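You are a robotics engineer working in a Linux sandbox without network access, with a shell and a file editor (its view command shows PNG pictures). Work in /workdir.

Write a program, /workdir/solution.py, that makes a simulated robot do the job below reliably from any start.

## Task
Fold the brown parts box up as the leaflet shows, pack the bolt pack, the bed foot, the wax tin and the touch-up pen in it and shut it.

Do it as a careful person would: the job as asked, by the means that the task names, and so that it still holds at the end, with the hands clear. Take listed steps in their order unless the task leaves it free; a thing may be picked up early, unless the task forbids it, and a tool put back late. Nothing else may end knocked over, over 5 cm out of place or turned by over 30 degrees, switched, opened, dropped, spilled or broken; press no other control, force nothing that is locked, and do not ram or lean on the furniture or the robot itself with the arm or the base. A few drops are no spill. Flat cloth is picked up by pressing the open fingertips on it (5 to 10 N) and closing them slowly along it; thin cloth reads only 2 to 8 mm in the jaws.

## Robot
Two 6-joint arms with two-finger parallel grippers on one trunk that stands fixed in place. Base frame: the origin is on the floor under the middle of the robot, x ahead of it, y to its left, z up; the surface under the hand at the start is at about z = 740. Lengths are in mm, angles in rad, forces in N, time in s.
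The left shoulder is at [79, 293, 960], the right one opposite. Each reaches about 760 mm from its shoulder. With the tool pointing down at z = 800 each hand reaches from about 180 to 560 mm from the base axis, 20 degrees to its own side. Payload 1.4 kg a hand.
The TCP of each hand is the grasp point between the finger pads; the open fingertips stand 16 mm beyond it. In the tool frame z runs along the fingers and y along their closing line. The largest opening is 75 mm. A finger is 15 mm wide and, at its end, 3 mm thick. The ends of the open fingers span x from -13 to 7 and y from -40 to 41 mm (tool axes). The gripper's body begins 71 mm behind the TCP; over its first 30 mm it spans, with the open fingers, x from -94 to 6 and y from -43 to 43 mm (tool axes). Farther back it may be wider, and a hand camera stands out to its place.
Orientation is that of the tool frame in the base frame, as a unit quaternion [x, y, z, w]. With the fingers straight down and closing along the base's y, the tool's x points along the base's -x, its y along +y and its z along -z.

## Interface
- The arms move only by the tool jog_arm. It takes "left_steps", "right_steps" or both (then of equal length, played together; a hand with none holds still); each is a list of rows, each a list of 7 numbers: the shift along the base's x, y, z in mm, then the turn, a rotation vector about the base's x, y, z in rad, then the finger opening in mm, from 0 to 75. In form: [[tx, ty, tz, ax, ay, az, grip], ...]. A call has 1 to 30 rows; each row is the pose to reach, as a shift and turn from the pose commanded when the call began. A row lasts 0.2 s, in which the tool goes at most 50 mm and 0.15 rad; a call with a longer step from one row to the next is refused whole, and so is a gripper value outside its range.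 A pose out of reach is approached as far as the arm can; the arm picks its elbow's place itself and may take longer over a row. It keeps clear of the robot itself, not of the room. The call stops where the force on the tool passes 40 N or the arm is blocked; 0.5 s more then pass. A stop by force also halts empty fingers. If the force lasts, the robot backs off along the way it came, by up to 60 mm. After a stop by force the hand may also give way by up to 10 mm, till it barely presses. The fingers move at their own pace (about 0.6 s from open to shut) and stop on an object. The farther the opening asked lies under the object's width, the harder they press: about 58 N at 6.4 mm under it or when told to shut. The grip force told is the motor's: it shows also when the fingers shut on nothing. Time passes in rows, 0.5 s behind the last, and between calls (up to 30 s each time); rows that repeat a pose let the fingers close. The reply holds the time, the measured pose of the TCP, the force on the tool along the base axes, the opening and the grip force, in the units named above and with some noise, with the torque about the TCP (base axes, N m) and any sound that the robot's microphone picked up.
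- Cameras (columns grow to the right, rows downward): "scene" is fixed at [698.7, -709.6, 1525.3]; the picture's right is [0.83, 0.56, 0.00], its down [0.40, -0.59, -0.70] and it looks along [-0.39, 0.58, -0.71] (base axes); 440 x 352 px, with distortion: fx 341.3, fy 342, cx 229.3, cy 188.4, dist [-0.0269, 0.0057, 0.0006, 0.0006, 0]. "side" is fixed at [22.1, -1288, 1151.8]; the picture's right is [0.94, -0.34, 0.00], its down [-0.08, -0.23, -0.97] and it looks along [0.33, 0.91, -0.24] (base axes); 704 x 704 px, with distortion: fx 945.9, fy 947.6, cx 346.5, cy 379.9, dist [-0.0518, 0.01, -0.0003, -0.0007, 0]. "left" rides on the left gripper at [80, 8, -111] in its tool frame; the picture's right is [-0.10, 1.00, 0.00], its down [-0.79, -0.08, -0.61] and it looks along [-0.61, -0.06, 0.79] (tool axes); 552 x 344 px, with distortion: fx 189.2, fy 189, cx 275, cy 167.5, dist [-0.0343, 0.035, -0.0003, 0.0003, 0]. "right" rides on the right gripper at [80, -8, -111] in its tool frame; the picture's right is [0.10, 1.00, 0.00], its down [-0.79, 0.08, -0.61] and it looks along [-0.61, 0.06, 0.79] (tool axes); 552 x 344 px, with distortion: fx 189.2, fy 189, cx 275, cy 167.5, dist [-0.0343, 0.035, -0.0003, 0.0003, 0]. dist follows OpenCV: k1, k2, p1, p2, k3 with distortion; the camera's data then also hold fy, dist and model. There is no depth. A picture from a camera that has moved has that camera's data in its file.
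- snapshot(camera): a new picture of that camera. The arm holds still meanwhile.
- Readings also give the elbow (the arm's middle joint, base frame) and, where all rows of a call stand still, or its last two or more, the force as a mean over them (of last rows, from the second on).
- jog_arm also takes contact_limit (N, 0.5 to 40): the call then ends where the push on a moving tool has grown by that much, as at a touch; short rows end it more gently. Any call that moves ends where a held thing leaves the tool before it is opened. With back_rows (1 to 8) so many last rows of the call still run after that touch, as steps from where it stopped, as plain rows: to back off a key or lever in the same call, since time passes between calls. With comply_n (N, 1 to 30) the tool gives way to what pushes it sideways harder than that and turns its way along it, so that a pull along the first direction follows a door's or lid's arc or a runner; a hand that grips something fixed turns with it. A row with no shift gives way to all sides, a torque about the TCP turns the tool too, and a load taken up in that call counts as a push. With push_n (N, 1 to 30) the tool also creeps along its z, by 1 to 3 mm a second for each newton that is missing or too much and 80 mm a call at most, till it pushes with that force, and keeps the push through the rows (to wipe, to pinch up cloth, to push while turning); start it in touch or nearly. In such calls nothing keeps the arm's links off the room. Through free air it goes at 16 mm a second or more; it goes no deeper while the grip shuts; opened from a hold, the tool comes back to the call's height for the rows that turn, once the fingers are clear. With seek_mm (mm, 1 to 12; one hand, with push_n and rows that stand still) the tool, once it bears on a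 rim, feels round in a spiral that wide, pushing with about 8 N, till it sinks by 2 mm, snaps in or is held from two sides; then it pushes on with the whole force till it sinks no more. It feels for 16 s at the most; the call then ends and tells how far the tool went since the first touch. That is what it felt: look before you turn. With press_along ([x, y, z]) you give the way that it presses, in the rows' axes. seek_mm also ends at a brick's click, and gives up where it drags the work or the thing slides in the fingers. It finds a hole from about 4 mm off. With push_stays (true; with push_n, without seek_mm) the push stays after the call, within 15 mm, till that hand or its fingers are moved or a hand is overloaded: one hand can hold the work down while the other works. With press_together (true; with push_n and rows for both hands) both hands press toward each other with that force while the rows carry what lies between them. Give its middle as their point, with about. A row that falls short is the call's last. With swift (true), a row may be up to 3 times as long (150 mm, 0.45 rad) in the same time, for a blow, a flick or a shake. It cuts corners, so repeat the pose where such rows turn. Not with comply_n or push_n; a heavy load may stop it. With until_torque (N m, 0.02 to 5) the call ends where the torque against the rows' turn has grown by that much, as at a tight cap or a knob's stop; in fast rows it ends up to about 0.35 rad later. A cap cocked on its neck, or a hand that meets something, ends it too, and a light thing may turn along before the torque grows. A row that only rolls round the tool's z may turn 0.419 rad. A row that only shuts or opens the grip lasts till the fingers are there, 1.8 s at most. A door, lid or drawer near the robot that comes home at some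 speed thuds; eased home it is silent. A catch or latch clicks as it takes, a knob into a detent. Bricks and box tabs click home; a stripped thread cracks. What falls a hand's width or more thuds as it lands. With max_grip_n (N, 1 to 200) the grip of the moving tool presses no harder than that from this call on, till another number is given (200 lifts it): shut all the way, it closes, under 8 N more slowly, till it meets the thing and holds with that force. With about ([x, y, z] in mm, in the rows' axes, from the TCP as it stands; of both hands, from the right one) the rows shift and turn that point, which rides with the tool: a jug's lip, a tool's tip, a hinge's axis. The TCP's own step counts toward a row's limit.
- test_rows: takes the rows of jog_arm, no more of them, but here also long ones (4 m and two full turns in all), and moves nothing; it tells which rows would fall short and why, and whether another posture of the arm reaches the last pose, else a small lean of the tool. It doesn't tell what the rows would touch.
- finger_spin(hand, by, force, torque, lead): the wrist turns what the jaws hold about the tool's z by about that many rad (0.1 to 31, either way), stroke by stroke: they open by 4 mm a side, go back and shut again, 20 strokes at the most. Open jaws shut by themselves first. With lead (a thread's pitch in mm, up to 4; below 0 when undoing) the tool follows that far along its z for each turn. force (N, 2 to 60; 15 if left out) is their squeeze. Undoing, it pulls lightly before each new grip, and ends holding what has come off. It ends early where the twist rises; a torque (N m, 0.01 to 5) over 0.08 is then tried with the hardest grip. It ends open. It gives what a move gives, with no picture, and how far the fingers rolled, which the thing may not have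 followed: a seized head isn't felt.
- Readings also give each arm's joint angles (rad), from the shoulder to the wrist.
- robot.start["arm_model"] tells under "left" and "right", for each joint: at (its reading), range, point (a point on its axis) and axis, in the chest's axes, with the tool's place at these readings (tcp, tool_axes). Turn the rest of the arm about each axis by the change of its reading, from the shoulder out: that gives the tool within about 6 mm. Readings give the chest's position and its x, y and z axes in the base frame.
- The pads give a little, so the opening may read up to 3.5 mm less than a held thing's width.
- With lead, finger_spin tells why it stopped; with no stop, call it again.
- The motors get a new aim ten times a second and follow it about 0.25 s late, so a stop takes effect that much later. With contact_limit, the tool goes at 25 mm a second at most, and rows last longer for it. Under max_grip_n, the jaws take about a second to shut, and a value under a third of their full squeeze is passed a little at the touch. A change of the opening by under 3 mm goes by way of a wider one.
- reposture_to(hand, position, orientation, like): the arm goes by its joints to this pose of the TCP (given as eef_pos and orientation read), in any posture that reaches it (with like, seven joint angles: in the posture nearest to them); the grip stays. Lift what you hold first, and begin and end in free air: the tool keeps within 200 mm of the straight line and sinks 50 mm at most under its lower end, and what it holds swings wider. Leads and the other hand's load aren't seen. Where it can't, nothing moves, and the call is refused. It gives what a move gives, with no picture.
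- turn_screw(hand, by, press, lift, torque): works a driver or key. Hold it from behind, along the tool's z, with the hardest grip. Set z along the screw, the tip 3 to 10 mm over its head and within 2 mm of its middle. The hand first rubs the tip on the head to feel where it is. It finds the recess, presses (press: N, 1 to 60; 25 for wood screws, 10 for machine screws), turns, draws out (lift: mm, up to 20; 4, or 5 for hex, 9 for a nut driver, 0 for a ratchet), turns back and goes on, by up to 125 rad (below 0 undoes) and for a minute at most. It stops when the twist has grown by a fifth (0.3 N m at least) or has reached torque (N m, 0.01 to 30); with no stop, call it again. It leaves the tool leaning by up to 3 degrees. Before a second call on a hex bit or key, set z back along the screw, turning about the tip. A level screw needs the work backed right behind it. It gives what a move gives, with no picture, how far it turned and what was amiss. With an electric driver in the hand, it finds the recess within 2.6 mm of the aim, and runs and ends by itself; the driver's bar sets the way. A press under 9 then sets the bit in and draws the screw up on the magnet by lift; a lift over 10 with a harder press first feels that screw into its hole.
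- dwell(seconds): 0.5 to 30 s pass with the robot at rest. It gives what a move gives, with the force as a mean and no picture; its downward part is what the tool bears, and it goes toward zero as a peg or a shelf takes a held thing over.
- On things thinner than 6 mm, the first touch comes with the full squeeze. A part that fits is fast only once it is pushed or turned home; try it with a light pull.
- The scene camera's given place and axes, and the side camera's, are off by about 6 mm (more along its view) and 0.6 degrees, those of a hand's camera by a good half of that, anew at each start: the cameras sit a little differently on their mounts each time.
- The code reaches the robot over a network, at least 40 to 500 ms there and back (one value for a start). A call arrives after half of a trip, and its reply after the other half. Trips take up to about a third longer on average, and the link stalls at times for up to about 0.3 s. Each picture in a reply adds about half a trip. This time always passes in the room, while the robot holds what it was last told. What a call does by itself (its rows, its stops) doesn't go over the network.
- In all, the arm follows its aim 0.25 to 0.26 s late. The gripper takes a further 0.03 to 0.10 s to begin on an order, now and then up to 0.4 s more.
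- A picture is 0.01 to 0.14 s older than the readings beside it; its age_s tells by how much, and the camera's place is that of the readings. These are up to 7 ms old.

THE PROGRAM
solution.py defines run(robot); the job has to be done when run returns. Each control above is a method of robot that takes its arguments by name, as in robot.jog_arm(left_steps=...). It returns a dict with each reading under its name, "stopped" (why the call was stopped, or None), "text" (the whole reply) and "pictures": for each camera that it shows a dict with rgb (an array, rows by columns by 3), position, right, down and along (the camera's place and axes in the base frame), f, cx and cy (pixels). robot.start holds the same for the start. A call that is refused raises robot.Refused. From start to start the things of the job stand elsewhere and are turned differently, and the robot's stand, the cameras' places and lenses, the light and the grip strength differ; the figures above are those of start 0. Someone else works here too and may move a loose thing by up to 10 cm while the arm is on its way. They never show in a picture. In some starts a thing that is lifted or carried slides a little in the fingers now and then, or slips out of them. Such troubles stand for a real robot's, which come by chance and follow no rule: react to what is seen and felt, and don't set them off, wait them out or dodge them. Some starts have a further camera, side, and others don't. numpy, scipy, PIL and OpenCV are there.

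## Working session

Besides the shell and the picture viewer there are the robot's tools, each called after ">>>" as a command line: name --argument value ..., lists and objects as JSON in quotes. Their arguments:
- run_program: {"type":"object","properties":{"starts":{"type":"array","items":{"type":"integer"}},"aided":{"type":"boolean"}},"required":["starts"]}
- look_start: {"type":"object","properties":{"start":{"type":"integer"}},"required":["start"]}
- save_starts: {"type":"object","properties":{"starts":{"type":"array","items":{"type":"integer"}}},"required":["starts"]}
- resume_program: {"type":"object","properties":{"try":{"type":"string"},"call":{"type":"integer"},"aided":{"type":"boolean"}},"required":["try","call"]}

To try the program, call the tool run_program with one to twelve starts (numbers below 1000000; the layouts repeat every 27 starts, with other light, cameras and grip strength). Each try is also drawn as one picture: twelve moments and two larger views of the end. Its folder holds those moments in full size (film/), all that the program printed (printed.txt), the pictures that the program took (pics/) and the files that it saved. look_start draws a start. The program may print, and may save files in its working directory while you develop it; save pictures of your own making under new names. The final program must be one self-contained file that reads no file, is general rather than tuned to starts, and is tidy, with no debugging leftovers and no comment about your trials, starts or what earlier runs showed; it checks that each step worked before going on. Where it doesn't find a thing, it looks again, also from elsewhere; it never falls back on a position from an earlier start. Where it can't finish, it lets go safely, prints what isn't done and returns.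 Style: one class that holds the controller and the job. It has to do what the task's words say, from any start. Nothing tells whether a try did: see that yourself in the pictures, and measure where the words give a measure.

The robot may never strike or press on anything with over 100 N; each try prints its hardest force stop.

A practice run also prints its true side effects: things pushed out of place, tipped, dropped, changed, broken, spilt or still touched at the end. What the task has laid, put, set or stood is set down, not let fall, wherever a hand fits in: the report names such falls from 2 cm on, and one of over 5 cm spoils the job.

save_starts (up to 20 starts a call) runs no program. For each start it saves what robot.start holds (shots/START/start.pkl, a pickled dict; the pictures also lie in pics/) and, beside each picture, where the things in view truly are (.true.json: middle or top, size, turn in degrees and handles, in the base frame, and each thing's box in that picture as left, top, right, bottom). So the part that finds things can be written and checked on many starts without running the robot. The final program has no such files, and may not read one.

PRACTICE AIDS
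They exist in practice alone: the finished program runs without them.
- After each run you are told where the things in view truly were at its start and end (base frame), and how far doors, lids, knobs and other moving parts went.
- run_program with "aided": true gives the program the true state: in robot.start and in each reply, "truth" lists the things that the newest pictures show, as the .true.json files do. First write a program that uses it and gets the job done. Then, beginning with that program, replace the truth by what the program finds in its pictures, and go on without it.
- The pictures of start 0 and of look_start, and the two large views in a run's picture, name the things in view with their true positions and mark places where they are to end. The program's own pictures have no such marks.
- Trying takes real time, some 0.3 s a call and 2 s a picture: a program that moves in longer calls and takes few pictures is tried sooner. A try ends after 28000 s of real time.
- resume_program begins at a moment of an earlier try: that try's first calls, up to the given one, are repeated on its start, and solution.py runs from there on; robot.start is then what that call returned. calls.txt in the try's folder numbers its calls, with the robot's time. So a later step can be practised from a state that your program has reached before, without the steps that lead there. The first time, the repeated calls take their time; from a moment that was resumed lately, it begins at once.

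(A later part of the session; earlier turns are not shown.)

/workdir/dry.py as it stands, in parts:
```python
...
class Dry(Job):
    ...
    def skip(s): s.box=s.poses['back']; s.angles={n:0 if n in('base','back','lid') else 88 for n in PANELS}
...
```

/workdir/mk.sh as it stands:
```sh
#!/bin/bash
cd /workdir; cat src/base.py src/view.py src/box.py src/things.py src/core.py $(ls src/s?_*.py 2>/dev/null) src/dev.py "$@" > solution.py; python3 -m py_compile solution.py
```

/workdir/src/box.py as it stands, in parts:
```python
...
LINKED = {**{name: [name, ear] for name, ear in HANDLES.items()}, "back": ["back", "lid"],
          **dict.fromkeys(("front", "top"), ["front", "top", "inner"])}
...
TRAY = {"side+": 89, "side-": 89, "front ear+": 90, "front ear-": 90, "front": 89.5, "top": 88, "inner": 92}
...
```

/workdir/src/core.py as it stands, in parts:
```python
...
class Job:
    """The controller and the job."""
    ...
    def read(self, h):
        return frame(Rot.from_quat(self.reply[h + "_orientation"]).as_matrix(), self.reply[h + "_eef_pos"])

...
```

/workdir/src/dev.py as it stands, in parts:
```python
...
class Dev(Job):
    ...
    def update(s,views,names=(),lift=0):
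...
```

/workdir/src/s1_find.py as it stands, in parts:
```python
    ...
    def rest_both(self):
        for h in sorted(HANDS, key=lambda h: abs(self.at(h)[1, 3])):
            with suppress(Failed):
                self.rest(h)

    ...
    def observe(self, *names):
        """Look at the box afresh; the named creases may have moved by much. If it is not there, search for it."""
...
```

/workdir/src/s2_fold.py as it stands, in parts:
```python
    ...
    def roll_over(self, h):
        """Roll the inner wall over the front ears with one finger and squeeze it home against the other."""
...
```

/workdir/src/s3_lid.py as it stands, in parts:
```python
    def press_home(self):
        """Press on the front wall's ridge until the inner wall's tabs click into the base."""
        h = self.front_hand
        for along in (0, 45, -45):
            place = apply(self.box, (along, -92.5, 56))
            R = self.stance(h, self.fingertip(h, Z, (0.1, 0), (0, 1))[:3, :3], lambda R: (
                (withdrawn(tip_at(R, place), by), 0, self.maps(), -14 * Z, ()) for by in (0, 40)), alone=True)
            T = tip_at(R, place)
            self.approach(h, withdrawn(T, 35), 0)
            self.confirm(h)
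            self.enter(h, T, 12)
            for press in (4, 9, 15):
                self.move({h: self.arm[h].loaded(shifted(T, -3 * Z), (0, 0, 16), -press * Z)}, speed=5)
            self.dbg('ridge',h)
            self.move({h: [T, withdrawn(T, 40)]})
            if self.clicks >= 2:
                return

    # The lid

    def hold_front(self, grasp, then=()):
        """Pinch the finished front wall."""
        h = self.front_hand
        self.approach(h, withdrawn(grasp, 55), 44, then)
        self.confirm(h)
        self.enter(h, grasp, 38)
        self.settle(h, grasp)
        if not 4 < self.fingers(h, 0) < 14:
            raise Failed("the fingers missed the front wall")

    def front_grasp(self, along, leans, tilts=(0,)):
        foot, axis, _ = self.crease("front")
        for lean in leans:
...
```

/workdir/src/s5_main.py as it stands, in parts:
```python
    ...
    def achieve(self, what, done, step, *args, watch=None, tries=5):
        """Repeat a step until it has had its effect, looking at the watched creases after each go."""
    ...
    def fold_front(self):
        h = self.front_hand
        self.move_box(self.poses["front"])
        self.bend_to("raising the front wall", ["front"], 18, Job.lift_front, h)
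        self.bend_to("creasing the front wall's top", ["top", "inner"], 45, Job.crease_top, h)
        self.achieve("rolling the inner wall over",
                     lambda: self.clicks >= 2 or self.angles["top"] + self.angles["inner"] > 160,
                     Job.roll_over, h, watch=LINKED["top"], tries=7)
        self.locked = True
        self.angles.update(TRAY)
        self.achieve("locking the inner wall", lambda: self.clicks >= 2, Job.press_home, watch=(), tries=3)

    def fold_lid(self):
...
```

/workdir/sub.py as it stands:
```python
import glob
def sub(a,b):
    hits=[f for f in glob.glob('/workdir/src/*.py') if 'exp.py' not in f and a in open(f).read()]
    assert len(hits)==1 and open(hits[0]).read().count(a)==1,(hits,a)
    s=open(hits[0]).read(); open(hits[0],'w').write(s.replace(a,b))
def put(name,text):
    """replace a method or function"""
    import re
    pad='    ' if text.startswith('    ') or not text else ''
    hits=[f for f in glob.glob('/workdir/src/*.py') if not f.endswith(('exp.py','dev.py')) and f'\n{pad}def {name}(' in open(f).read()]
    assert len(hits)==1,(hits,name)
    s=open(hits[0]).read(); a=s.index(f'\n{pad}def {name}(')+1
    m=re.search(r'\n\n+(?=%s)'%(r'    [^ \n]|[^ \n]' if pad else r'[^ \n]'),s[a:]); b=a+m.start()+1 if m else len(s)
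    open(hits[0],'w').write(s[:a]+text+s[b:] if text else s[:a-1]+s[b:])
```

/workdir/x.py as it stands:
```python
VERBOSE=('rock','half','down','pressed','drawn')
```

```bash
cd /workdir && grep -n -A22 "^483 obs" runs/078_start123/log.txt | cut -c1-200; cat src/s2_fold.py | sed -n 330,512p
```

```text
103:483 obs 0.95 box 395,-19,1 mv 0,0,0 err -7,2,-1,1 front=31(31) top=46(43) inner=3(6)
104-== rolling the inner wall over #0 M479 t=756 real=716 cpu=57
105-stance left 13 z 0.2,-0.4,-0.9 cam -0.9,0.3,-0.3
106-con l 0.81 2,1,-2
107-con r 0.85 0,4,-2
108-  !! 511 ['stopped in row 2 (right hand): the force on the tool passed its limit at 40 N (the readings are from after the stop); the commande']
109-rolling the inner wall over: a hand met something
110-517 obs 0.86 box 397,-22,1 mv 2,-3,0 err -8,1,-1,0 front=92(90) top=53(96) inner=64(23) fe+=82(90)
111-== rolling the inner wall over #1 M513 t=796 real=753 cpu=59
112-stance left 13 z 0.2,-0.4,-0.9 cam -0.9,0.3,-0.3
113-con l 0.68 -2,-4,0
114-con r 0.50 5,0,-1
115-531 obs 0.72 box 397,-16,1 mv 0,6,0 err -8,1,-1,0 front=92(50) inner=66(10) fe+=79(87) fe-=77(84)
116-rolling the inner wall over: the inner wall did not go down
117-563 obs 0.86 box 397,-16,1 mv 0,0,0 err -8,2,-1,0 front=56(50) top=11(56) inner=53(11) fe+=78(87) fe-=78(84)
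118-== rolling the inner wall over #2 M559 t=847 real=802 cpu=62
119-stance left 13 z 0.2,-0.4,-0.9 cam -0.9,0.3,-0.3
120-con l 0.91 -1,2,-1
121-con r 0.67 7,1,1
122-  !! 595 ['stopped in row 1 (right hand): the held thing left the tool; the commanded pose is now the measured one']
123-597 rock up r tip -3,-97,17 g 14.9/0 | dB -8,1,-1,1 be+=80 be-=89 front=90 fe+=90 fe-=90 inner=109 s+=90 s-=88 top=69
124-600 rock 26 r tip -2,-97,15 g 8.9/27 | dB -8,0,-1,1 top=71
125-602 rock 18 r tip -2,-97,14 g 9.0/21 | dB -8,0,-1,1 inner=107 top=73
        self.move(tips(goal, 70))

    def turn_ear(self, name, h, goal=138):
        """Pinch an ear from above and turn it in, while the other hand pins the box."""
        side, point, way, _ = PANELS[name]
        up, o, start = PANELS[side][2], other_hand(h), self.angles[name]
        other = [self.arm[o].balls(T, self.opening(o)) for T in (self.at(o), self.aim[o])]

        def maps(angle, first=False):
            return self.maps(**{side: max(self.angles[side], 78) if first else 88, name: angle})

        def fits(grasp, angle, first=False):
            m = maps(angle, first)
            return all(self.workable(h, withdrawn(m[name] @ grasp, by), 30 * first, m, -Z, [name], other)
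                       for by in ((0, 40) if first else (0,)))
        options = []
        for camera, lean in product((1, -1), (0, -10, -20, -30, 10)):
            grasp = tool(way * sind(lean) - up * cosd(lean), camera * way, point + 28 * way)
            lo = next((a for a in start + np.arange(0, 26, 5) if fits(grasp, a, True)), None)
            if lo is not None:
                hi = max(takewhile(lambda a: fits(grasp, a), np.linspace(lo, goal, 17)), default=lo)
                options.append((hi - lo / 2 - abs(lean) / 10, camera, lean, lo, hi, grasp))
        if not options:
            raise Cramped(f"the {h} hand cannot reach the {name}")
        *_, lo, hi, grasp = max(options)
        self.pr('ear',name,max(options)[1:5])
        T = maps(lo, True)[name] @ grasp
        self.travel(h, withdrawn(T, 50), 40 + lo - start)
        self.confirm(h)
        self.enter(h, T, 34)
        self.settle(h, T)
        if self.fingers(h, 0) < 1:
            raise Failed(f"the fingers missed the {name}")
        axis = self.crease(name)[1]
        self.move({h: [self.arm[h].loaded(maps(a)[name] @ grasp, (0, 0, 0), -np.interp(a, (50, 90), (2, 9)) * Z, 100 * axis)
                       for a in np.linspace(lo + 8, hi, 20)]}, spin=0.145)
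        self.wait(HOLD)
        self.dbg('turned',h)
        self.move({h: [maps(a)[name] @ grasp for a in np.linspace(hi, SET * hi, 10)]}, spin=0.145)
        self.fingers(h, 24)
        self.move({h: withdrawn(maps(SET * hi)[name] @ grasp, 50)})
        self.angles[name] = SET * hi

    def sharpen(self, name):
        """Press a standing panel nearly flat on its parent with one finger, while the other pins the parent."""
        width, start, goal = WIDTH[name], self.angles[name], 157 + 5 * self.attempt
        back = min(width + 12, 68 - width * cosd(start))
        reach = min(width - 11, 0.62 * back)
        top = np.degrees(np.arcsin(reach / back))

        def fits(style, roll):
            T = self.astride(name, style, roll, back / 2, 1.5, back)
            return (self.workable(style[0], T, back, self.maps(), -PRESS * Z, [name])
                    and self.arm[style[0]].solve(withdrawn(T, 70))[1] > 0.06)

        def pose(roll, opening, press=0, twist=0, behind=back):
            T = self.astride(name, style, roll, opening / 2, 1.5, behind)
            return self.loaded(h, T, point - behind * way, -press * Z, twist * axis)
        style, hi = self.ranked(name, lambda style, roll: fits(style, roll) and (roll != 10 or fits(style, 0)), top)[0]
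        self.pr('sharpen',name,style,0,round(hi))
        h, (point, axis, way) = style[0], self.crease(name, style[3])
        self.approach(h, withdrawn(pose(0, 75), 65), 75, [pose(top, back, PRESS)])
        self.confirm(h)
        self.move({h: withdrawn(pose(0, 75), 8)}, speed=12)
        self.settle(h, withdrawn(pose(0, 75), 8), 1)
        self.move({h: [shifted(pose(0, 75), -2 * Z), pose(0, 75, PRESS)]}, speed=8)
        steps = [(roll, back * cosd(roll) + 2) for roll in (0, 0.6 * top, top)]
        for angle in np.linspace(90 + top, goal, 5)[1:]:
            x, z = back + reach * cosd(angle), reach * sind(angle)
            steps.append((np.degrees(np.arctan2(z, x)), np.hypot(x, z)))
        for roll, opening in steps:
            self.move({h: pose(roll, opening, PRESS)}, {h: opening})
        self.wait(HOLD)
        self.dbg('sharp',h)
        self.move({h: withdrawn(pose(10, 75, behind=back - 3), 6)}, {h: 75}, speed=12)
        self.move({h: withdrawn(pose(5, 75, behind=back - 3), 65)})
        self.angles[name] = 90

    def front_maps(self, front, curl):
        top = min(0.78 * curl, 100)
        return self.maps(front=front, top=top, inner=curl - top)

    def lift_front(self, h):
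        """Lead the front wall up by the inner wall, while the other hand pins the base."""
        style = (h, 1, 0, 0)
        grasp = inv(self.maps(inner=45)["inner"]) @ self.held("inner", style, -45)

        def pose(front, push=0):
            maps = self.maps(front=front, top=0, inner=max(45 - front, 20))
            return self.arm[h].loaded(maps["inner"] @ grasp, (0, 0, 16), push * maps["front"][:3, 2])
        if self.angles["front"] + self.angles["top"] + self.angles["inner"] < 25:
            self.hand_over("inner", [(style, -45)])
        else:
            self.pinch("inner", style, -45)
        self.pin(other_hand(h), (0, 35), beside=[pose(62, 4)], make_way=False)
        self.move({h: [pose(front, 4) for front in np.linspace(8, 62, 10)]})
        self.dbg('lifted',h)
        self.move({h: [pose(front) for front in np.linspace(55, 30, 5)]})
        self.fingers(h, 30)
        self.move({h: withdrawn(pose(30), 50)})
        self.unpin(other_hand(h))
        self.angles.update(front=28, inner=20)

    def crease_top(self, h):
        """Pinch the inner wall together with the wall's top and bend both over the front wall."""
        axis = self.crease("front")[1]

        def pose(front, top, load=0):
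            maps = self.maps(front=front, top=top)
            T = maps["top"] @ tool(Y, -X, (0, -148.5, 1.5))
            return self.arm[h].loaded(T, (0, 0, 16), -8 * load * Z, load * CREASE * axis)
        front = self.angles["front"]
        top = max(self.angles["top"] + self.angles["inner"], 45 - front)
        self.approach(h, withdrawn(pose(front, top), 75), 30, [pose(22, 112, 1)])
        self.confirm(h)
        self.enter(h, pose(front, top), 62)
        self.settle(h, pose(front, top))
        self.fingers(h, 0)
        self.dbg('deep',h)
        self.move({h: [pose(22, angle, min((angle - top) / 20, 1)) for angle in np.linspace(top + 10, 112, 12)]})
        self.dbg('curled',h)
        self.move({h: [pose(front, angle) for angle in np.linspace(100, 62, 6)]})
        self.fingers(h, 36)
        self.move({h: withdrawn(pose(front, 62), 75)})
        self.angles["top"] = 42

    def roll_over(self, h):
        """Roll the inner wall over the front ears with one finger and squeeze it home against the other."""
        if self.attempt:
            self.rest_both()
            self.observe(*LINKED["top"])
        rest = self.angles["top"] + self.angles["inner"]

        def raising(front, opening=75):
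            wall = self.maps(front=front)["front"]
            R = self.box[:3, :3] @ rot(X, 60)
            outer = apply(wall, (0, -137, 0))
            T = tool(-R[:, 2], -R[:, 0], outer + opening / 2 * R[:, 1])
            push = 5 * np.clip((front - self.angles["front"]) / 35, 0, 1)
            return T, self.loaded(h, T, outer, push * (wall[:3, 2] + 0.2 * wall[:3, 1])), opening

        def rolling(front, curl):
            maps, (foot, axis, way) = self.front_maps(front, curl), self.crease("front")
            inner, outer = apply(maps["inner"], (0, -189, 0)), apply(maps["front"], (0, -137, 0))
            across = unit(inner - outer) if inner[2] > outer[2] else -way
            opening = (inner - outer) @ across
            T = tool(np.cross(axis, across), -self.box[:3, 0], inner - opening / 2 * across)
            roll = 8.5 * np.clip((curl - rest) / 55, 0, 1) * maps["inner"][:3, 2]
            back = (0.65 * CREASE - np.cross(inner - foot, roll) @ axis) / 46 * maps["front"][:3, 2]
            ears = -2 * np.clip((front + curl - 150) / 30, 0, 1) * Z
            return T, self.loaded(h, T, foot, roll + back + ears, 0.65 * CREASE * axis), opening
        self.pin(other_hand(h), (0, 35), press=20, beside=[rolling(88, 180)[1]])
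        foot, axis, way = self.crease("front")
        T, _, opening = raising(self.angles["front"] - 12)
        self.travel(h, withdrawn(T, 70), opening)
        self.confirm(h)
        self.move({h: [T] + [raising(front)[1] for front in np.linspace(self.angles["front"], 55, 5)]}, speed=10)
        trim, sink = 0, 0
        for T, aim, opening in [raising(70), raising(78), raising(78, 54)] + [rolling(*step) for step in (
                (77, 72), (77, 84), (78, 96), (80, 108), (82, 120), (84, 135), (86, 150), (88, 165), (88, 180))]:
            for _ in range(3):
                grip = opening if abs(opening - self.grip[h]) > 3 else self.grip[h]
                self.move({h: shifted(aim, trim * way - sink * Z)}, {h: grip}, speed=10)
                miss = apply(T, (0, 0, 16)) - apply(self.at(h), (0, 0, 16))
                trim, more = np.clip(trim + miss @ way, -25, 25), np.clip(sink - miss[2], 0, 12) - sink
                sink += more
                if max(abs(miss @ way), more) < 2:
                    break
            self.dbg(f'ro want {fmt(apply(inv(self.box)@T,(0,0,16))[1:])} {opening:.0f} trim {trim:.0f},{sink:.0f}',h)
            if miss[2] < -22:
                raise Failed("the inner wall did not go down")
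        # Fingers that slip down the walls in a light grip draw the inner wall's tabs into their slots.
        self.move({h: self.loaded(h, shifted(T, 6 * Z), foot, 0 * Z, CREASE * axis)}, {h: 15}, speed=5)
        self.dbg('rock up',h)
        self.fingers(h, 0)
        for squeeze in takewhile(lambda _: self.clicks < 2, (26, 18, 12, 8)):
            self.move({h: self.loaded(h, shifted(T, -3 * Z), foot, -17 * Z, CREASE * axis)}, speed=4, hold=3, squeeze=squeeze)
            self.dbg(f'rock {squeeze}',h)
        self.move({h: self.at(h)})
        self.fingers(h, 35)
        self.move({h: withdrawn(T, 80)})
        self.unpin(other_hand(h))
        self.angles.update(TRAY)
```

```bash
cd /workdir && python3 - <<'E'
from sub import *
sub('''        if self.attempt:
            self.rest_both()
            self.observe(*LINKED["top"])
        rest = self.angles["top"] + self.angles["inner"]
''','''        rest = self.angles["top"] + self.angles["inner"]
''')
sub('''        self.achieve("rolling the inner wall over",
                     lambda: self.clicks >= 2 or self.angles["top"] + self.angles["inner"] > 160,
                     Job.roll_over, h, watch=LINKED["top"], tries=7)
        self.locked = True
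        self.angles.update(TRAY)
        self.achieve("locking the inner wall", lambda: self.clicks >= 2, Job.press_home, watch=(), tries=3)
''','''        self.achieve("locking the inner wall", lambda: self.locked, Job.lock_front, h, watch=(), tries=7)
''')
sub('''            if self.clicks >= 2:
                return

    # The lid
''','''            if self.clicks >= 2:
                return

    def lock_front(self, h):
        """Roll the inner wall over until both tabs have clicked. If it is down already, pressing on it may do."""
        if self.attempt:
            self.rest_both()
            self.observe(*LINKED["top"])
        if self.angles["front"] > 78:
            self.angles.update(TRAY)
            self.press_home()
        if self.clicks < 2:
            self.roll_over(h)
        self.locked = self.clicks >= 2

    # The lid
''')
E
grep -n "locked\|clicks" src/*.py | grep -v dev.py; cat src/core.py
```

```text
src/core.py:33:        self.seen, self.poses, self.locked = dict(self.angles), {}, False
src/core.py:34:        self.clicks = self.attempt = 0
src/core.py:40:        self.clicks += reply["text"].count("click")
src/s1_find.py:103:        return {name: spread for name, spread in loose.items() if not (self.locked and name in TRAY)}
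src/s2_fold.py:502:        for squeeze in takewhile(lambda _: self.clicks < 2, (26, 18, 12, 8)):
src/s3_lid.py:17:            if self.clicks >= 2:
src/s3_lid.py:28:        if self.clicks < 2:
src/s3_lid.py:30:        self.locked = self.clicks >= 2
src/s5_main.py:123:        self.achieve("locking the inner wall", lambda: self.locked, Job.lock_front, h, watch=(), tries=7)


class Failed(Exception):
    """A step did not work."""


class Cramped(Failed):
    """The hands have no room for a step."""


class Unfinished(Exception):
    """A step did not work however often it was tried."""


class Job:
    """The controller and the job."""
    FLAWS = {"left": slice(0, 18), "right": slice(18, 36), "scene": slice(36, 42), "side": slice(42, 48)}

    def __init__(self, robot):
        self.robot, self.reply = robot, robot.start
        self.arm = {h: Arm(robot.start["arm_model"][h], np.array([0, 0, 960.0])) for h in HANDS}
        self.aim = {h: self.read(h) for h in HANDS}
        self.grip = dict.fromkeys(HANDS, 75.0)
        self.fixed = [camera for camera in ("scene", "side") if camera in robot.start["pictures"]]
        self.flaws, self.flaws_known = np.zeros(48), np.eye(48)
        self.mount, self.trim, self.adrift = {}, {}, set()
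        for h in HANDS:
            view = View(robot.start["pictures"][h])
            self.mount[h] = camera_mount(view, inv(self.read(h)) @ view.pose, self.opening(h))
        self.box, self.angles = None, dict.fromkeys(PANELS, 0.0)
        self.leaflet, self.edge, self.wall = None, 0, np.inf
        self.items, self.packed, self.carried, self.white = {}, [], {}, {}
        self.seen, self.poses, self.locked = dict(self.angles), {}, False
        self.clicks = self.attempt = 0

    # Readings

    def note(self, reply):
        self.reply = reply
        self.clicks += reply["text"].count("click")

    def wait(self, seconds):
        self.note(self.robot.dwell(seconds=seconds))

    def read(self, h):
        return frame(Rot.from_quat(self.reply[h + "_orientation"]).as_matrix(), self.reply[h + "_eef_pos"])

    def opening(self, h):
        return self.reply[h + "_opening"]

    def corrected(self, h, T, sign=1):
        """The true pose that goes with a reading, or with sign -1 the reading that goes with a true pose."""
        return twisted(proper(T), sign * (self.arm[h].flaws(T) @ self.flaws[self.FLAWS[h]] + self.trim.get(h, 0)))

    def at(self, h):
        return self.corrected(h, self.read(h))

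    def maps(self, box=None, **angles):
        return fold(self.box if box is None else box, {**self.angles, **angles})

    @contextmanager
    def supposing(self, box, **angles):
        """Plan for a while as if the box lay otherwise."""
        before = self.box, self.angles
        self.box, self.angles = box, {**self.angles, **angles}
        try:
            yield
        finally:
            self.box, self.angles = before

    # Seeing

    def look(self, *cameras):
        views = []
        for camera in cameras:
            view = View(self.robot.snapshot(camera=camera)["pictures"][camera])
            view.camera, view.white = camera, self.white.get(camera)
            if camera in HANDS:
                view.tool = self.read(camera)
                view.flaws = self.arm[camera].flaws(view.tool)
            else:
                view.tool = view.pose
                view.flaws = np.kron(np.eye(2), view.pose[:3, :3]) * (5, 5, 10, 0.5, 0.5, 0.5)
            view.pose = self.camera_pose(view, self.flaws)
            for h in HANDS:
                if h == camera:
                    view.hide_fingers(self.mount[h], self.opening(h))
                else:
                    view.hide_balls(self.arm[h].balls(self.at(h), self.opening(h)))
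            views.append(view)
        return views

    def camera_pose(self, view, flaws, play=0):
        pose = twisted(view.tool, view.flaws @ flaws[self.FLAWS[view.camera]] + play)
        return pose @ self.mount.get(view.camera, np.eye(4))

    def fit(self, views, shift=8, turn=3, lift=0, learn=False, **loose):
        """Fit the box to pictures; the arguments tell how far its place and each crease's angle may be off.

        Gives the share of the edge points in sight that were found.
        """
        names, box, angles = list(loose), self.box, dict(self.angles)
        spread = np.r_[shift, shift, lift + 0.3, lift / 3 + 0.1, lift / 2 + 0.1, turn, list(loose.values())]
        start, stops = [angles[name] for name in names], [STOPS.get(name, 150) for name in names]
        own = 48 + len(spread)
        play = [np.repeat([0.8, 0.15], 3) * (1 if view.camera in HANDS else 0.1) for view in views]
        prior = np.eye(own + 6 * len(views))
        prior[:48, :48] = self.flaws_known
        x = np.zeros(len(prior))

        def state(x):
            step = x[48:own] * spread
            return twisted(box, step[:6]), {**angles, **dict(zip(names, np.minimum(start + step[6:], stops)))}

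        def camera(x, i):
            return self.camera_pose(views[i], self.flaws + x[:48], x[own + 6 * i:own + 6 * i + 6] * play[i])
        steps = 0.01 * np.eye(len(x))
        rim = placed(fold(*state(x)), RIM_PANEL, RIM)
        doubt = np.sqrt(sum((((placed(fold(*state(steps[k])), RIM_PANEL, RIM) - rim) * 100) ** 2).sum(1)
                            for k in range(48, own)) + (100 if learn else 9))
        for share in (2, 1.5, 1.1, 0.8, 0.5, 0.3, 0.2, 0.1, 0.1):
            maps = fold(*state(x))
            varied = {k: fold(*state(x + steps[k])) for k in range(48, own)}
            rows, misses, weights, scales = [], [], [], []
            for i, view in enumerate(views):
                pose = camera(x, i)
                index, flat, found, normals, weight = card_edges(view, pose, maps, np.maximum(share * doubt, 3))
                points = placed(maps, RIM_PANEL[index], flat)
                pixels = view.project(points, pose)
                J = np.zeros((len(index), len(x)))
                for k, other in varied.items():
                    J[:, k] = ((view.project(placed(other, RIM_PANEL[index], flat), pose) - pixels) * normals).sum(1)
                for k in [*range(48)[self.FLAWS[view.camera]], *range(own + 6 * i, own + 6 * i + 6)]:
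                    J[:, k] = ((view.project(points, camera(x + steps[k], i)) - pixels) * normals).sum(1)
                pixel = np.linalg.norm(points - pose[:3, 3], axis=1) / view.focal[0]
                noise = np.hypot(0.7, 0.6 / pixel)
                rows.append(100 * J / noise[:, None])
                misses.append(((found - pixels) * normals).sum(1) / noise)
                scales.append(np.maximum(share * doubt[index] / pixel / noise / 5, 0.8))
                weights.append(np.maximum(weight, 0))
            J, miss, weight, scale = map(np.concatenate, (rows, misses, weights, scales))
            step = np.zeros(len(x))
            for widen in (4, 2, 1, 1, 1):
                trust = weight ** 2 / (1 + ((miss - J @ step) / (widen * scale)) ** 2) ** 2 / scale
                known = prior + J.T @ (trust[:, None] * J)
                step = np.linalg.solve(known, J.T @ (trust * miss) - prior @ x)
            x += step
        self.box, self.angles = state(x)
        for i, view in enumerate(views):
            view.pose = camera(x, i)
        if learn:
            self.flaws, self.flaws_known = self.flaws + x[:48], np.linalg.inv(np.linalg.inv(known)[:48, :48])
        return np.sum((weight > 0) & (abs(miss - J @ step) < 2)) / (len(miss) + 5)

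    # Moving

    def move(self, paths, grip=None, speed=20, spin=0.1, hold=0, squeeze=200):
        """Lead each hand through its list of true poses, all lists in step."""
        paths = {h: [self.corrected(h, T, -1) for T in np.reshape(paths.get(h, []), (-1, 4, 4))] or [self.aim[h]]
                 for h in HANDS}
        grips = {h: np.atleast_1d((grip or {}).get(h, self.grip[h])) for h in paths}

        def leg(start, goal):
            ways = [np.linalg.norm(twist_to(start[h], goal[h][0]).reshape(2, 3), axis=1) for h in HANDS]
            count = int(np.max(np.array(ways) / (speed, np.degrees(spin)))) + 1
            return [{h: (self.arm[h].within_reach(blend(start[h], T, (i + 1) / count)), opening)
                     for h, (T, opening) in goal.items()} for i in range(count)]
        rows, last = [], self.aim
        for k in range(max(map(len, paths.values()))):
            goal = {h: path[min(k, len(path) - 1)] for h, path in paths.items()}
            self.grip.update({h: float(grips[h][min(k, len(grips[h]) - 1)]) for h in paths})
            rows += leg(last, {h: (goal[h], self.grip[h]) for h in HANDS})
            last = goal
        rows += rows[-1:] * hold
        while rows:
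            batch = rows[:30]
            steps = {h + "_steps": [self.row(h, *row[h]) for row in batch] for h in paths}
            try:
                self.note(self.robot.jog_arm(**steps, max_grip_n=squeeze))
            except self.robot.Refused as refusal:
                raise Failed(f"a move was refused: {refusal}") from refusal
            stopped, cut_short = self.reply["stopped"], re.search(r"row (\d+)", self.reply["text"])
            played = int(cut_short[1]) if cut_short else len(batch)
            self.aim = {h: self.read(h) if stopped else batch[:played][-1][h][0] for h in HANDS}
            if stopped or cut_short:
                self.adrift.update(HANDS)
            if stopped and "left the tool" not in self.reply["text"]:
                raise Failed("a hand met something")
            if stopped and self.carried:
                raise Failed("an item slipped from the fingers")
            rows = rows[max(played - bool(stopped), 1):]
            rows = rows and leg(self.aim, rows[0]) + rows[1:]

    def anchor(self, h):
        """Tell a hand its pose outright; a move that is cut short leaves its command not quite known."""
        T = self.aim[h]
        with suppress(self.robot.Refused):
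            self.note(self.robot.reposture_to(hand=h, position=T[:3, 3].tolist(), like=self.reply[h + "_joint angles"],
                                              orientation=Rot.from_matrix(T[:3, :3]).as_quat().tolist()))
            self.adrift.discard(h)

    def row(self, h, T, grip):
        twist = twist_to(self.aim[h], T)
        return [*map(float, twist[:3]), *map(float, np.radians(twist[3:])), grip]

    def fingers(self, h, opening):
        self.move({h: []}, {h: opening})
        return self.opening(h)

    def settle(self, h, goal, within=1.5, tries=3):
        """Work the friction's lag out of a hand that is in free air."""
        for _ in range(tries):
            miss = twist_to(self.at(h), proper(goal))
            if np.linalg.norm(miss[:3]) < within:
                break
            gain = 0.8 if np.linalg.norm(miss[:3]) < 15 else 0
            self.move({h: twisted(self.corrected(h, self.aim[h]), gain * miss)}, speed=3)

    def enter(self, h, goal, last):
        """Go to a pose along the fingers, and work the lag out before the last stretch."""
        self.move({h: withdrawn(goal, last)}, speed=12)
        self.settle(h, withdrawn(goal, last), 2.5)
        self.move({h: shifted(self.corrected(h, self.aim[h]), last * goal[:3, 2])}, speed=10)

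    def leaflet_gap(self, balls):
        beyond = abs(apply(inv(self.leaflet), balls[:, :3]) - (0, 149, -50)) - (210, 149, 50)
        return np.min(box_distance(beyond) - balls[:, 3]) - 18

    def clearance(self, balls, but=None):
        """How much farther than they need to be some spheres are from all that must not be touched."""
        rooms = [stand_gap(balls) - 8, self.wall - 35 - np.max(balls[:, 1] + balls[:, 3])]
        if self.leaflet is not None:
            rooms.append(self.leaflet_gap(balls))
        low = balls[balls[:, 2] - balls[:, 3] < TABLE + 50]
        if len(low):
            rooms += [gap(low, item_balls(name, T)) for name, T in self.items.items() if name != but]
        return min(rooms)

    def box_clearance(self, box):
        return self.clearance(np.c_[placed(self.maps(box), RIM_PANEL, RIM), np.zeros(len(RIM))])

    def room(self, h, T, opening, maps, other):
        """How much more clearance than it needs a hand's arm has at a pose, with what it carries."""
        reach = self.arm[h].solve(T)[1]
        if reach < 0.05:
            return 300 * (reach - 0.05)
        balls = self.arm[h].balls(T, opening)
        if h in self.carried:
            balls = np.vstack([balls, item_balls(self.carried[h][0], T @ self.carried[h][1])])
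        rooms = [self.clearance(balls) - 5, lowest(balls) - 10, gap(balls, other) - 30]
        if maps:
            near = balls[balls[:, 2] - balls[:, 3] < placed(maps, RIM_PANEL, RIM)[:, 2].max() + 30]
            rooms += [panel_gap(near, maps[name], name).min() - 14 for name in PANELS if len(near)]
        return min(rooms)

    def travel(self, h, goal, opening=None, maps=None):
        """Take a hand through free air to a pose, by a way that is clear of everything known."""
        arm, o = self.arm[h], other_hand(h)
        self.trim.pop(h, None)
        opening = self.grip[h] if opening is None else opening
        other = np.vstack([self.arm[o].balls(T, self.opening(o)) for T in (self.at(o), self.aim[o])])
        maps, wide = maps or (None if self.box is None else self.maps()), max(opening, self.opening(h))
        ends = [self.corrected(h, self.aim[h]), proper(goal)]
        (first, _), (last, reach) = (arm.solve(T) for T in ends)
        if reach < 0.005:
            raise Cramped(f"the {h} hand cannot reach far enough")
        slack = [min(0, self.room(h, T, wide, maps, other)) - 1 for T in ends]

        def poses(stops):
            return [arm.chain(a + (b - a) * s)[2] for a, b in zip(stops, stops[1:])
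                    for s in np.linspace(0, 1, int(abs(b - a).max() / 0.06) + 2)[1:]]

        def clear(path):
            for T in path[len(path) // 2::4] + path:
                allowed = min([0] + [s for s, end in zip(slack, ends) if np.linalg.norm(twist_to(T, end)) < 35])
                if self.room(h, T, wide, maps, other) < allowed:
                    return False
            return True

        def ways():
            yield []
            chance = np.random.default_rng(0)
            for size in np.linspace(30, 260, 400):
                vias, swing = [], chance.choice([0, 0, 0.5, 1])
                for share in sorted(chance.choice([0, 0.3, 0.5, 0.7, 1], chance.integers(1, 4), replace=False)):
                    T = arm.chain(first + share * (last - first) - swing * size / 300 * np.eye(6)[1])[2]
                    wander = chance.normal(size=6) * size * (0.4, 0.4, 0.3, 0.1, 0.1, 0.1) * (1 - swing / 2)
                    vias.append(arm.solve(twisted(shifted(T, (1 - swing) * size * (0.6 * Z - 0.3 * T[:3, 2])), wander)))
                if all(reach > 0.05 for _, reach in vias):
                    yield [q for q, _ in vias]
            yield from winding_way(first, last, lambda a, b: clear(poses([a, b])))
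        for vias in ways():
            path = poses([first, *vias, last])
            if clear(path):
                self.move({h: path[:-1] + [goal]}, {h: opening}, speed=30 if self.carried else 45, spin=0.14)
                if h in self.adrift:
                    self.anchor(h)
                if np.linalg.norm(twist_to(self.at(h), ends[1])) > 30:
                    raise Failed(f"the {h} hand fell short")
                return
        raise Cramped(f"the {h} hand found no clear way")
```

```bash
cd /workdir && python3 - <<'E'
from sub import *
sub('''        self.achieve("locking the inner wall", lambda: self.locked, Job.lock_front, h, watch=(), tries=7)
''','''        self.achieve("locking the inner wall", lambda: self.clicks >= 2, Job.lock_front, h, watch=LINKED["top"], tries=7)
        self.locked = True
        self.angles.update(TRAY)
''')
sub('''            self.roll_over(h)
        self.locked = self.clicks >= 2
''','''            self.roll_over(h)
''')
E
cat dry.py | head -60; ./mk.sh x.py; time python3 dry.py 0 | tail -15
```

```text
import os; os.environ['OMP_NUM_THREADS']=os.environ['OPENBLAS_NUM_THREADS']='1'
from util import *
class Fake:
    class Refused(Exception): pass
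    truth={}; n=0
    def __init__(s,st): s.start=st; s.T={h:readpose(st,h) for h in HANDS}; s.g=dict.fromkeys(HANDS,75.); s.t=0; s.thick=5; s.warn=set()
    def reply(s,text=''):
        r=dict(stopped=None,text=text,time_s=s.t); s.n+=1
        for h in HANDS: r.update({h+'_eef_pos':s.T[h][:3,3],h+'_orientation':Rot.from_matrix(s.T[h][:3,:3]).as_quat(),h+'_joint angles':0,h+'_opening':max(s.g[h],s.thick)})
        return r
    def dwell(s,seconds): s.t+=seconds; return s.reply()
    def reposture_to(s,**k): return s.reply()
    def jog_arm(s,left_steps,right_steps,**kw):
        T0=dict(s.T); s.t+=.2*len(left_steps)+.8
        for rows in zip(left_steps,right_steps):
            B=[]
            for h,r in zip(HANDS,rows):
                assert 0<=r[6]<=75
                s.T[h]=twisted(T0[h],np.r_[r[:3],np.degrees(r[3:6])]); s.g[h]=r[6]; B.append(ARM[h].balls(s.T[h],r[6]))
                if ARM[h].solve(s.T[h])[1]<0: s.warn.add('OOR'+h[0])
                if stand_gap(B[-1])<0: s.warn.add('stand'+h[0])
                if s.j.leaflet_gap(B[-1])<-15: s.warn.add('leaf'+h[0])
                if (B[-1][:,1]+B[-1][:,3]).max()>s.j.wall-10: s.warn.add('wall')
            if gap(*B)<10: s.warn.add('arms')
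        return s.reply()
class Dry(Job):
    loud=False
    def pr(s,*a):
        if s.loud: print(*a)
        if a[0] in('pry','bend','sharpen'): s.out.append(f'{a[0][0]}{ab(a[1])}:{a[2][0][0]}{a[3]:.0f}/{a[4]:.0f}'+(f't{a[6]}' if len(a)>5 else ''))
        elif a[0]=='draw': s.opt=a[2]; s.out.append(f'draw{a[1][-4:]}@{a[3]}:{fmt(a[2])}')
        elif a[0]=='ear': s.out.append(f'{ab(a[1])}:{a[2][2]:.0f}/{a[2][3]:.0f}')
        elif ':' in a[0]: s.out.append('<'+a[0]+'>'); raise Unfinished
    def mark(s,w):
        if s.robot.warn: s.out.append(f'!{s.what}:{s.robot.warn}'); s.robot.warn=set()
        s.what=w; s.clicks+=2*w.startswith('locking')
    def dbg(s,*a): pass
    terr=observe=confirm=find_item=close_look=look=dbg
    trim={}; locked=False; adrift=set()
    def glance(s,*a,**k): return 1
    def skip(s): s.box=s.poses['back']; s.angles={n:0 if n in('base','back','lid') else 88 for n in PANELS}
    def carry(s,n,h,g,goal): s.out.append(f'{n[-4:]}>{fmt(goal[:2,3])}'); s.robot.thick=BREADTH[n]; super().carry(n,h,g,goal); s.robot.thick=5
def layout(i):
    f=f'v/lay{i}.pkl'
    if not os.path.exists(f):
        s=start(i); j=Job(Fake(s)); V=[]; T=truth(i)
        for c in ('scene','left','right','side'):
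            v=View(s['pictures'][c]); v.camera=c
            for h in HANDS: v.hide_fingers(j.mount[h],75) if h==c else v.hide_balls(j.arm[h].balls(j.at(h),75))
            V.append(v)
        j.find_bounds(V[:3]); j.leaflet=find_leaflet(V); o,R=boxframe(T); j.box=frame(R,o)*(np.sign(R[0,0]),1,1,1)
        j.items={n:frame(rot(Z,T[n]['yaw']+90*(n==PEN)),[*T[n]['centre'][:2],740]) for n in SHAPES}
        s.pop('pictures'); pickle.dump({k:v for k,v in j.__dict__.items() if k not in('robot','arm')},open(f,'wb'))
    j=Dry.__new__(Dry); j.__dict__.update(pickle.load(open(f,'rb'))); j.arm=ARM; j.robot=Fake(j.reply); j.robot.j=j; j.out=[]; j.what=''; return j
def go(j,stages):
    try:
        for h in sorted(HANDS,key=lambda h:abs(j.at(h)[1,3])): j.rest(h)
        for st in stages: st()
    except (Failed,Unfinished) as e: j.out.append(f'GAVE UP {e}')
    j.mark(''); return ' '.join(j.out)
0  pen>360,440 pfe+:r-3/42 pfe+:r-3/42 bs+:l-50/62t45 pfe-:r-3/42 pfe-:r-3/42 bs-:l-55/58t25 fe+:-8/138 fe-:-3/138 be+:-8/150 be-:2/150 binner:r-55/-45t25 bw+:l-50/58t45 bw-:l-50/49t45 sw-:l0/36 bflap:l-55/53t25 pack>433,-25 foot>339,-58  tin>339,11  pen>388,-25 t=1079 n=376 cpu=23
real	0m23.391s
user	0m23.145s
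sys	0m0.052s
```

```bash
cd /workdir && python3 - <<'E'
s=open('dry.py').read()
s=s.replace("; s.clicks+=2*w.startswith('locking')","")
s=s.replace("    def skip(s):","    def roll_over(s,h): super().roll_over(h); s.clicks+=2\n    def skip(s):")
open('dry.py','w').write(s)
E
python3 dry.py 26 | tail -3; ./mk.sh x.py
```

```text
26 foot>480,-430  pen>390,440 pfe+:l-3/42 pfe+:l-3/42 bs+:r-55/62t35 pfe-:l-3/42 pfe-:l-3/42 bs-:r-55/58t25 fe+:-8/138 fe-:-3/138 be+:-8/150 be-:2/150 binner:l-55/-45t25 bw+:r-50/58t45 bw-:r-50/49t45 sw-:r0/36 bflap:r-55/53t25 pack>630,-220 pack>433,25 foot>339,58  tin>339,-11  pen>388,25 t=1185 n=442 cpu=38
```

>>> run_program --starts '[135,137,139,140,142,143,144,145,146,148,158,161]' --aided true

```text
start 135: the program ran to its end; ended at 1470 s after 883 calls; force stops 0; side effects: none; picture: runs/084_start135/film.png
truly, at the start (base frame, mm): brown parts box middle [466.0, -21.0, 741.0], turned 3.0 degrees; bolt pack middle [540.0, -431.0, 751.0], turned -109.0 degrees; brown parts box inside top [466.0, -19.0, 743.0], turned 3.0 degrees; bed foot middle [419.0, -475.0, 751.0], turned 164.0 degrees; wax tin middle [484.0, 426.0, 750.0], turned 46.0 degrees; touch-up pen middle [347.0, 391.0, 749.0], turned 100.0 degrees; brown parts box left lid wing middle [348.0, 217.0, 741.0], turned to 0.0 degrees (shut 90.0, open 0.0); brown parts box left back ear middle [344.0, 96.0, 741.0], turned to 0.0 degrees (shut 90.0, open 0.0); brown parts box lid middle [456.0, 219.0, 741.0], turned to 0.0 degrees (shut 90.0, open 0.0); brown parts box back wall middle [461.0, 102.0, 741.0], turned to -0.0 degrees (shut 90.0, open 0.0); brown parts box left side middle [349.0, -26.0, 741.0], turned to 0.0 degrees (shut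 90.0, open 0.0); brown parts box lid flap middle [451.0, 331.0, 741.0], turned to 0.0 degrees (shut 90.0, open 0.0); brown parts box right lid wing middle [562.0, 227.0, 741.0], turned to 0.0 degrees (shut 90.0, open 0.0); brown parts box right back ear middle [578.0, 106.0, 741.0], turned to 0.0 degrees (shut 90.0, open 0.0); brown parts box right side middle [583.0, -15.0, 741.0], turned to 0.0 degrees (shut 90.0, open 0.0); leaflet middle [706.0, 88.0, 873.0], turned -87.0 degrees
truly, at the end (base frame, mm): brown parts box middle [400.0, -32.0, 741.0], turned 4.0 degrees; brown parts box wall top middle [406.0, -125.0, 793.0], turned to 81.0 degrees (shut 90.0, open 0.0); brown parts box lid flap middle [406.0, -117.0, 777.0], turned to 88.5 degrees (shut 90.0, open 0.0); brown parts box front wall middle [407.0, -128.0, 767.0], turned to 89.5 degrees (shut 90.0, open 0.0); brown parts box inner wall middle [406.0, -121.0, 768.0], turned to 98.1 degrees (shut 90.0, open 0.0); brown parts box back wall middle [393.0, 66.0, 767.0], turned to 87.4 degrees (shut 90.0, open 0.0); brown parts box lid middle [400.0, -25.0, 795.0], turned to 90.9 degrees (shut 90.0, open 0.0); brown parts box left lid wing middle [313.0, -34.0, 775.0], turned to 91.0 degrees (shut 90.0, open 0.0); brown parts box left side middle [309.0, -38.0, 767.0], turned to 89.5 degrees (shut 90.0, open 0.0); brown parts box right lid wing middle [487.0, -23.0, 775.0], turned to 88.1 degrees (shut 90.0, open 0.0); brown parts box right side middle [491.0, -26.0, 767.0], turned to 90.2 degrees (shut 90.0, open 0.0); leaflet middle [706.0, 88.0, 873.0], turned -87.0 degrees
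truly, parts that move: brown parts box left lid wing turns from 90 (shut) to 0 (open) degrees: 0 at the start, 0 to 152.4 on the way, 91 at the end; brown parts box left back ear turns from 90 (shut) to 0 (open) degrees: 0 at the start, -25.9 to 149.4 on the way, 89.4 at the end; brown parts box lid turns from 90 (shut) to 0 (open) degrees: 0 at the start, -5 to 91.6 on the way, 90.9 at the end; brown parts box back wall turns from 90 (shut) to 0 (open) degrees: -0 at the start, -2.8 to 90.5 on the way, 87.4 at the end; brown parts box left side turns from 90 (shut) to 0 (open) degrees: 0 at the start, -0.1 to 146.8 on the way, 89.5 at the end; brown parts box lid flap turns from 90 (shut) to 0 (open) degrees: 0 at the start, 0 to 144.5 on the way, 88.5 at the end; brown parts box right lid wing turns from 90 (shut) to 0 (open) degrees: 0 at the start, 0 to 147.4 on the way, 88.1 at the end; brown parts box right back ear turns from 90 (shut) to 0 (open) degrees: 0 at the start, -41.6 to 152.1 on the way, 90.1 at the end

start 137: the program ran to its end; ended at 1421 s after 851 calls; force stops 0; side effects: none; picture: runs/084_start137/film.png
truly, at the start (base frame, mm): brown parts box middle [494.0, -125.0, 741.0], turned 15.0 degrees; bolt pack middle [472.0, -486.0, 751.0], turned 157.0 degrees; brown parts box inside top [493.0, -123.0, 743.0], turned 15.0 degrees; bed foot middle [326.0, -283.0, 751.0], turned -158.0 degrees; wax tin middle [566.0, 278.0, 750.0], turned -16.0 degrees; touch-up pen middle [409.0, 302.0, 749.0], turned 92.0 degrees; brown parts box left side middle [381.0, -155.0, 741.0], turned to 0.0 degrees (shut 90.0, open 0.0); brown parts box left front ear middle [413.0, -273.0, 741.0], turned to -0.0 degrees (shut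 90.0, open 0.0); brown parts box left lid wing middle [328.0, 82.0, 741.0], turned to 0.0 degrees (shut 90.0, open 0.0); brown parts box left back ear middle [349.0, -37.0, 741.0], turned to 0.0 degrees (shut 90.0, open 0.0); brown parts box front wall middle [526.0, -243.0, 741.0], turned to -0.0 degrees (shut 90.0, open 0.0); brown parts box lid middle [432.0, 106.0, 741.0], turned to 0.0 degrees (shut 90.0, open 0.0); brown parts box wall top middle [533.0, -271.0, 741.0], turned to -0.0 degrees (shut 90.0, open 0.0); brown parts box inner wall middle [540.0, -298.0, 741.0], turned to 0.0 degrees (shut 90.0, open 0.0); brown parts box lid flap middle [403.0, 215.0, 741.0], turned to 0.0 degrees (shut 90.0, open 0.0); brown parts box back wall middle [462.0, -7.0, 741.0], turned to -0.0 degrees (shut 90.0, open 0.0)
truly, at the end (base frame, mm): brown parts box middle [402.0, -34.0, 741.0], turned 6.0 degrees; brown parts box wall top middle [411.0, -127.0, 793.0], turned to 79.4 degrees (shut 90.0, open 0.0); brown parts box lid flap middle [410.0, -119.0, 779.0], turned to 88.9 degrees (shut 90.0, open 0.0); brown parts box front wall middle [411.0, -130.0, 767.0], turned to 89.5 degrees (shut 90.0, open 0.0); brown parts box back wall middle [392.0, 64.0, 767.0], turned to 87.4 degrees (shut 90.0, open 0.0); brown parts box lid middle [401.0, -26.0, 796.0], turned to 90.4 degrees (shut 90.0, open 0.0); brown parts box left lid wing middle [315.0, -39.0, 776.0], turned to 90.1 degrees (shut 90.0, open 0.0); brown parts box left side middle [311.0, -43.0, 767.0], turned to 89.5 degrees (shut 90.0, open 0.0)
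truly, parts that move: brown parts box left side turns from 90 (shut) to 0 (open) degrees: 0 at the start, -0.1 to 145.8 on the way, 89.5 at the end; brown parts box left front ear turns from 90 (shut) to 0 (open) degrees: -0 at the start, -25.6 to 137.5 on the way, 89.6 at the end; brown parts box left lid wing turns from 90 (shut) to 0 (open) degrees: 0 at the start, 0 to 151 on the way, 90.1 at the end; brown parts box left back ear turns from 90 (shut) to 0 (open) degrees: 0 at the start, -23.1 to 149.9 on the way, 89.4 at the end; brown parts box front wall turns from 90 (shut) to 0 (open) degrees: -0 at the start, -15 to 90.5 on the way, 89.5 at the end; brown parts box lid turns from 90 (shut) to 0 (open) degrees: 0 at the start, -5.3 to 91.6 on the way, 90.4 at the end; brown parts box wall top turns from 90 (shut) to 0 (open) degrees: -0 at the start, -0 to 97.6 on the way, 79.4 at the end; brown parts box inner wall turns from 90 (shut) to 0 (open) degrees: 0 at the start, 0 to 110.5 on the way, 99.6 at the end

start 139: the program ran to its end; ended at 1778 s after 1012 calls; force stops 0; side effects: none; picture: runs/084_start139/film.png
truly, at the start (base frame, mm): brown parts box middle [484.0, -69.0, 741.0], turned 28.0 degrees; bolt pack middle [361.0, -354.0, 751.0], turned 169.0 degrees; brown parts box inside top [483.0, -68.0, 743.0], turned 28.0 degrees; bed foot middle [636.0, -308.0, 751.0], turned 143.0 degrees; wax tin middle [659.0, 95.0, 750.0], turned 94.0 degrees; touch-up pen middle [525.0, 301.0, 749.0], turned 93.0 degrees; brown parts box left lid wing middle [275.0, 95.0, 741.0], turned to 0.0 degrees (shut 90.0, open 0.0); brown parts box lid middle [372.0, 142.0, 741.0], turned to -0.0 degrees (shut 90.0, open 0.0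); brown parts box left back ear middle [323.0, -16.0, 741.0], turned to 0.0 degrees (shut 90.0, open 0.0); brown parts box back wall middle [426.0, 39.0, 741.0], turned to -0.0 degrees (shut 90.0, open 0.0); brown parts box lid flap middle [319.0, 242.0, 741.0], turned to 0.0 degrees (shut 90.0, open 0.0); brown parts box right lid wing middle [465.0, 195.0, 741.0], turned to 0.0 degrees (shut 90.0, open 0.0); brown parts box left front ear middle [438.0, -232.0, 741.0], turned to -0.0 degrees (shut 90.0, open 0.0); brown parts box left side middle [380.0, -124.0, 741.0], turned to 0.0 degrees (shut 90.0, open 0.0); brown parts box right back ear middle [530.0, 93.0, 741.0], turned to 0.0 degrees (shut 90.0, open 0.0); brown parts box front wall middle [541.0, -177.0, 741.0], turned to -0.0 degrees (shut 90.0, open 0.0)
truly, at the end (base frame, mm): brown parts box middle [515.0, -356.0, 741.0], turned 24.0 degrees; bolt pack middle [552.0, -326.0, 754.0], turned -67.0 degrees; brown parts box inside top [514.0, -355.0, 743.0], turned 24.0 degrees; bed foot middle [480.0, -394.0, 754.0], turned 114.0 degrees; wax tin middle [450.0, -324.0, 753.0], turned -147.0 degrees; touch-up pen middle [509.0, -342.0, 752.0], turned 23.0 degrees; brown parts box left lid wing middle [372.0, -259.0, 867.0], turned to 80.4 degrees (shut 90.0, open 0.0); brown parts box lid flap middle [438.0, -187.0, 966.0], turned to 34.7 degrees (shut 90.0, open 0.0); brown parts box lid middle [447.0, -206.0, 858.0], turned to 38.6 degrees (shut 90.0, open 0.0); brown parts box left back ear middle [418.0, -297.0, 768.0], turned to 88.8 degrees (shut 90.0, open 0.0); brown parts box left side middle [431.0, -394.0, 767.0], turned to 88.8 degrees (shut 90.0, open 0.0); brown parts box back wall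 middle [466.0, -249.0, 756.0], turned to 34.5 degrees (shut 90.0, open 0.0); brown parts box right lid wing middle [534.0, -186.0, 867.0], turned to 86.8 degrees (shut 90.0, open 0.0); brown parts box right back ear middle [533.0, -243.0, 767.0], turned to 84.9 degrees (shut 90.0, open 0.0); brown parts box wall top middle [554.0, -441.0, 793.0], turned to 82.5 degrees (shut 90.0, open 0.0); brown parts box inner wall middle [552.0, -438.0, 768.0], turned to 96.6 degrees (shut 90.0, open 0.0)
truly, parts that move: brown parts box left lid wing turns from 90 (shut) to 0 (open) degrees: 0 at the start, 0 to 151.1 on the way, 80.4 at the end; brown parts box lid turns from 90 (shut) to 0 (open) degrees: -0 at the start, -1.7 to 88 on the way, 38.6 at the end; brown parts box left back ear turns from 90 (shut) to 0 (open) degrees: 0 at the start, -21.3 to 149.4 on the way, 88.8 at the end; brown parts box back wall turns from 90 (shut) to 0 (open) degrees: -0 at the start, -2.9 to 90.5 on the way, 34.5 at the end; brown parts box lid flap turns from 90 (shut) to 0 (open) degrees: 0 at the start, 0 to 143.5 on the way, 34.7 at the end; brown parts box right lid wing turns from 90 (shut) to 0 (open) degrees: 0 at the start, 0 to 147.3 on the way, 86.8 at the end; brown parts box left front ear turns from 90 (shut) to 0 (open) degrees: -0 at the start, -24 to 137.4 on the way, 89.8 at the end; brown parts box left side turns from 90 (shut) to 0 (open) degrees: 0 at the start, -0.1 to 145.2 on the way, 88.8 at the end

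start 140: the program ran to its end; ended at 1476 s after 886 calls; force stops 0; side effects: none; picture: runs/084_start140/film.png
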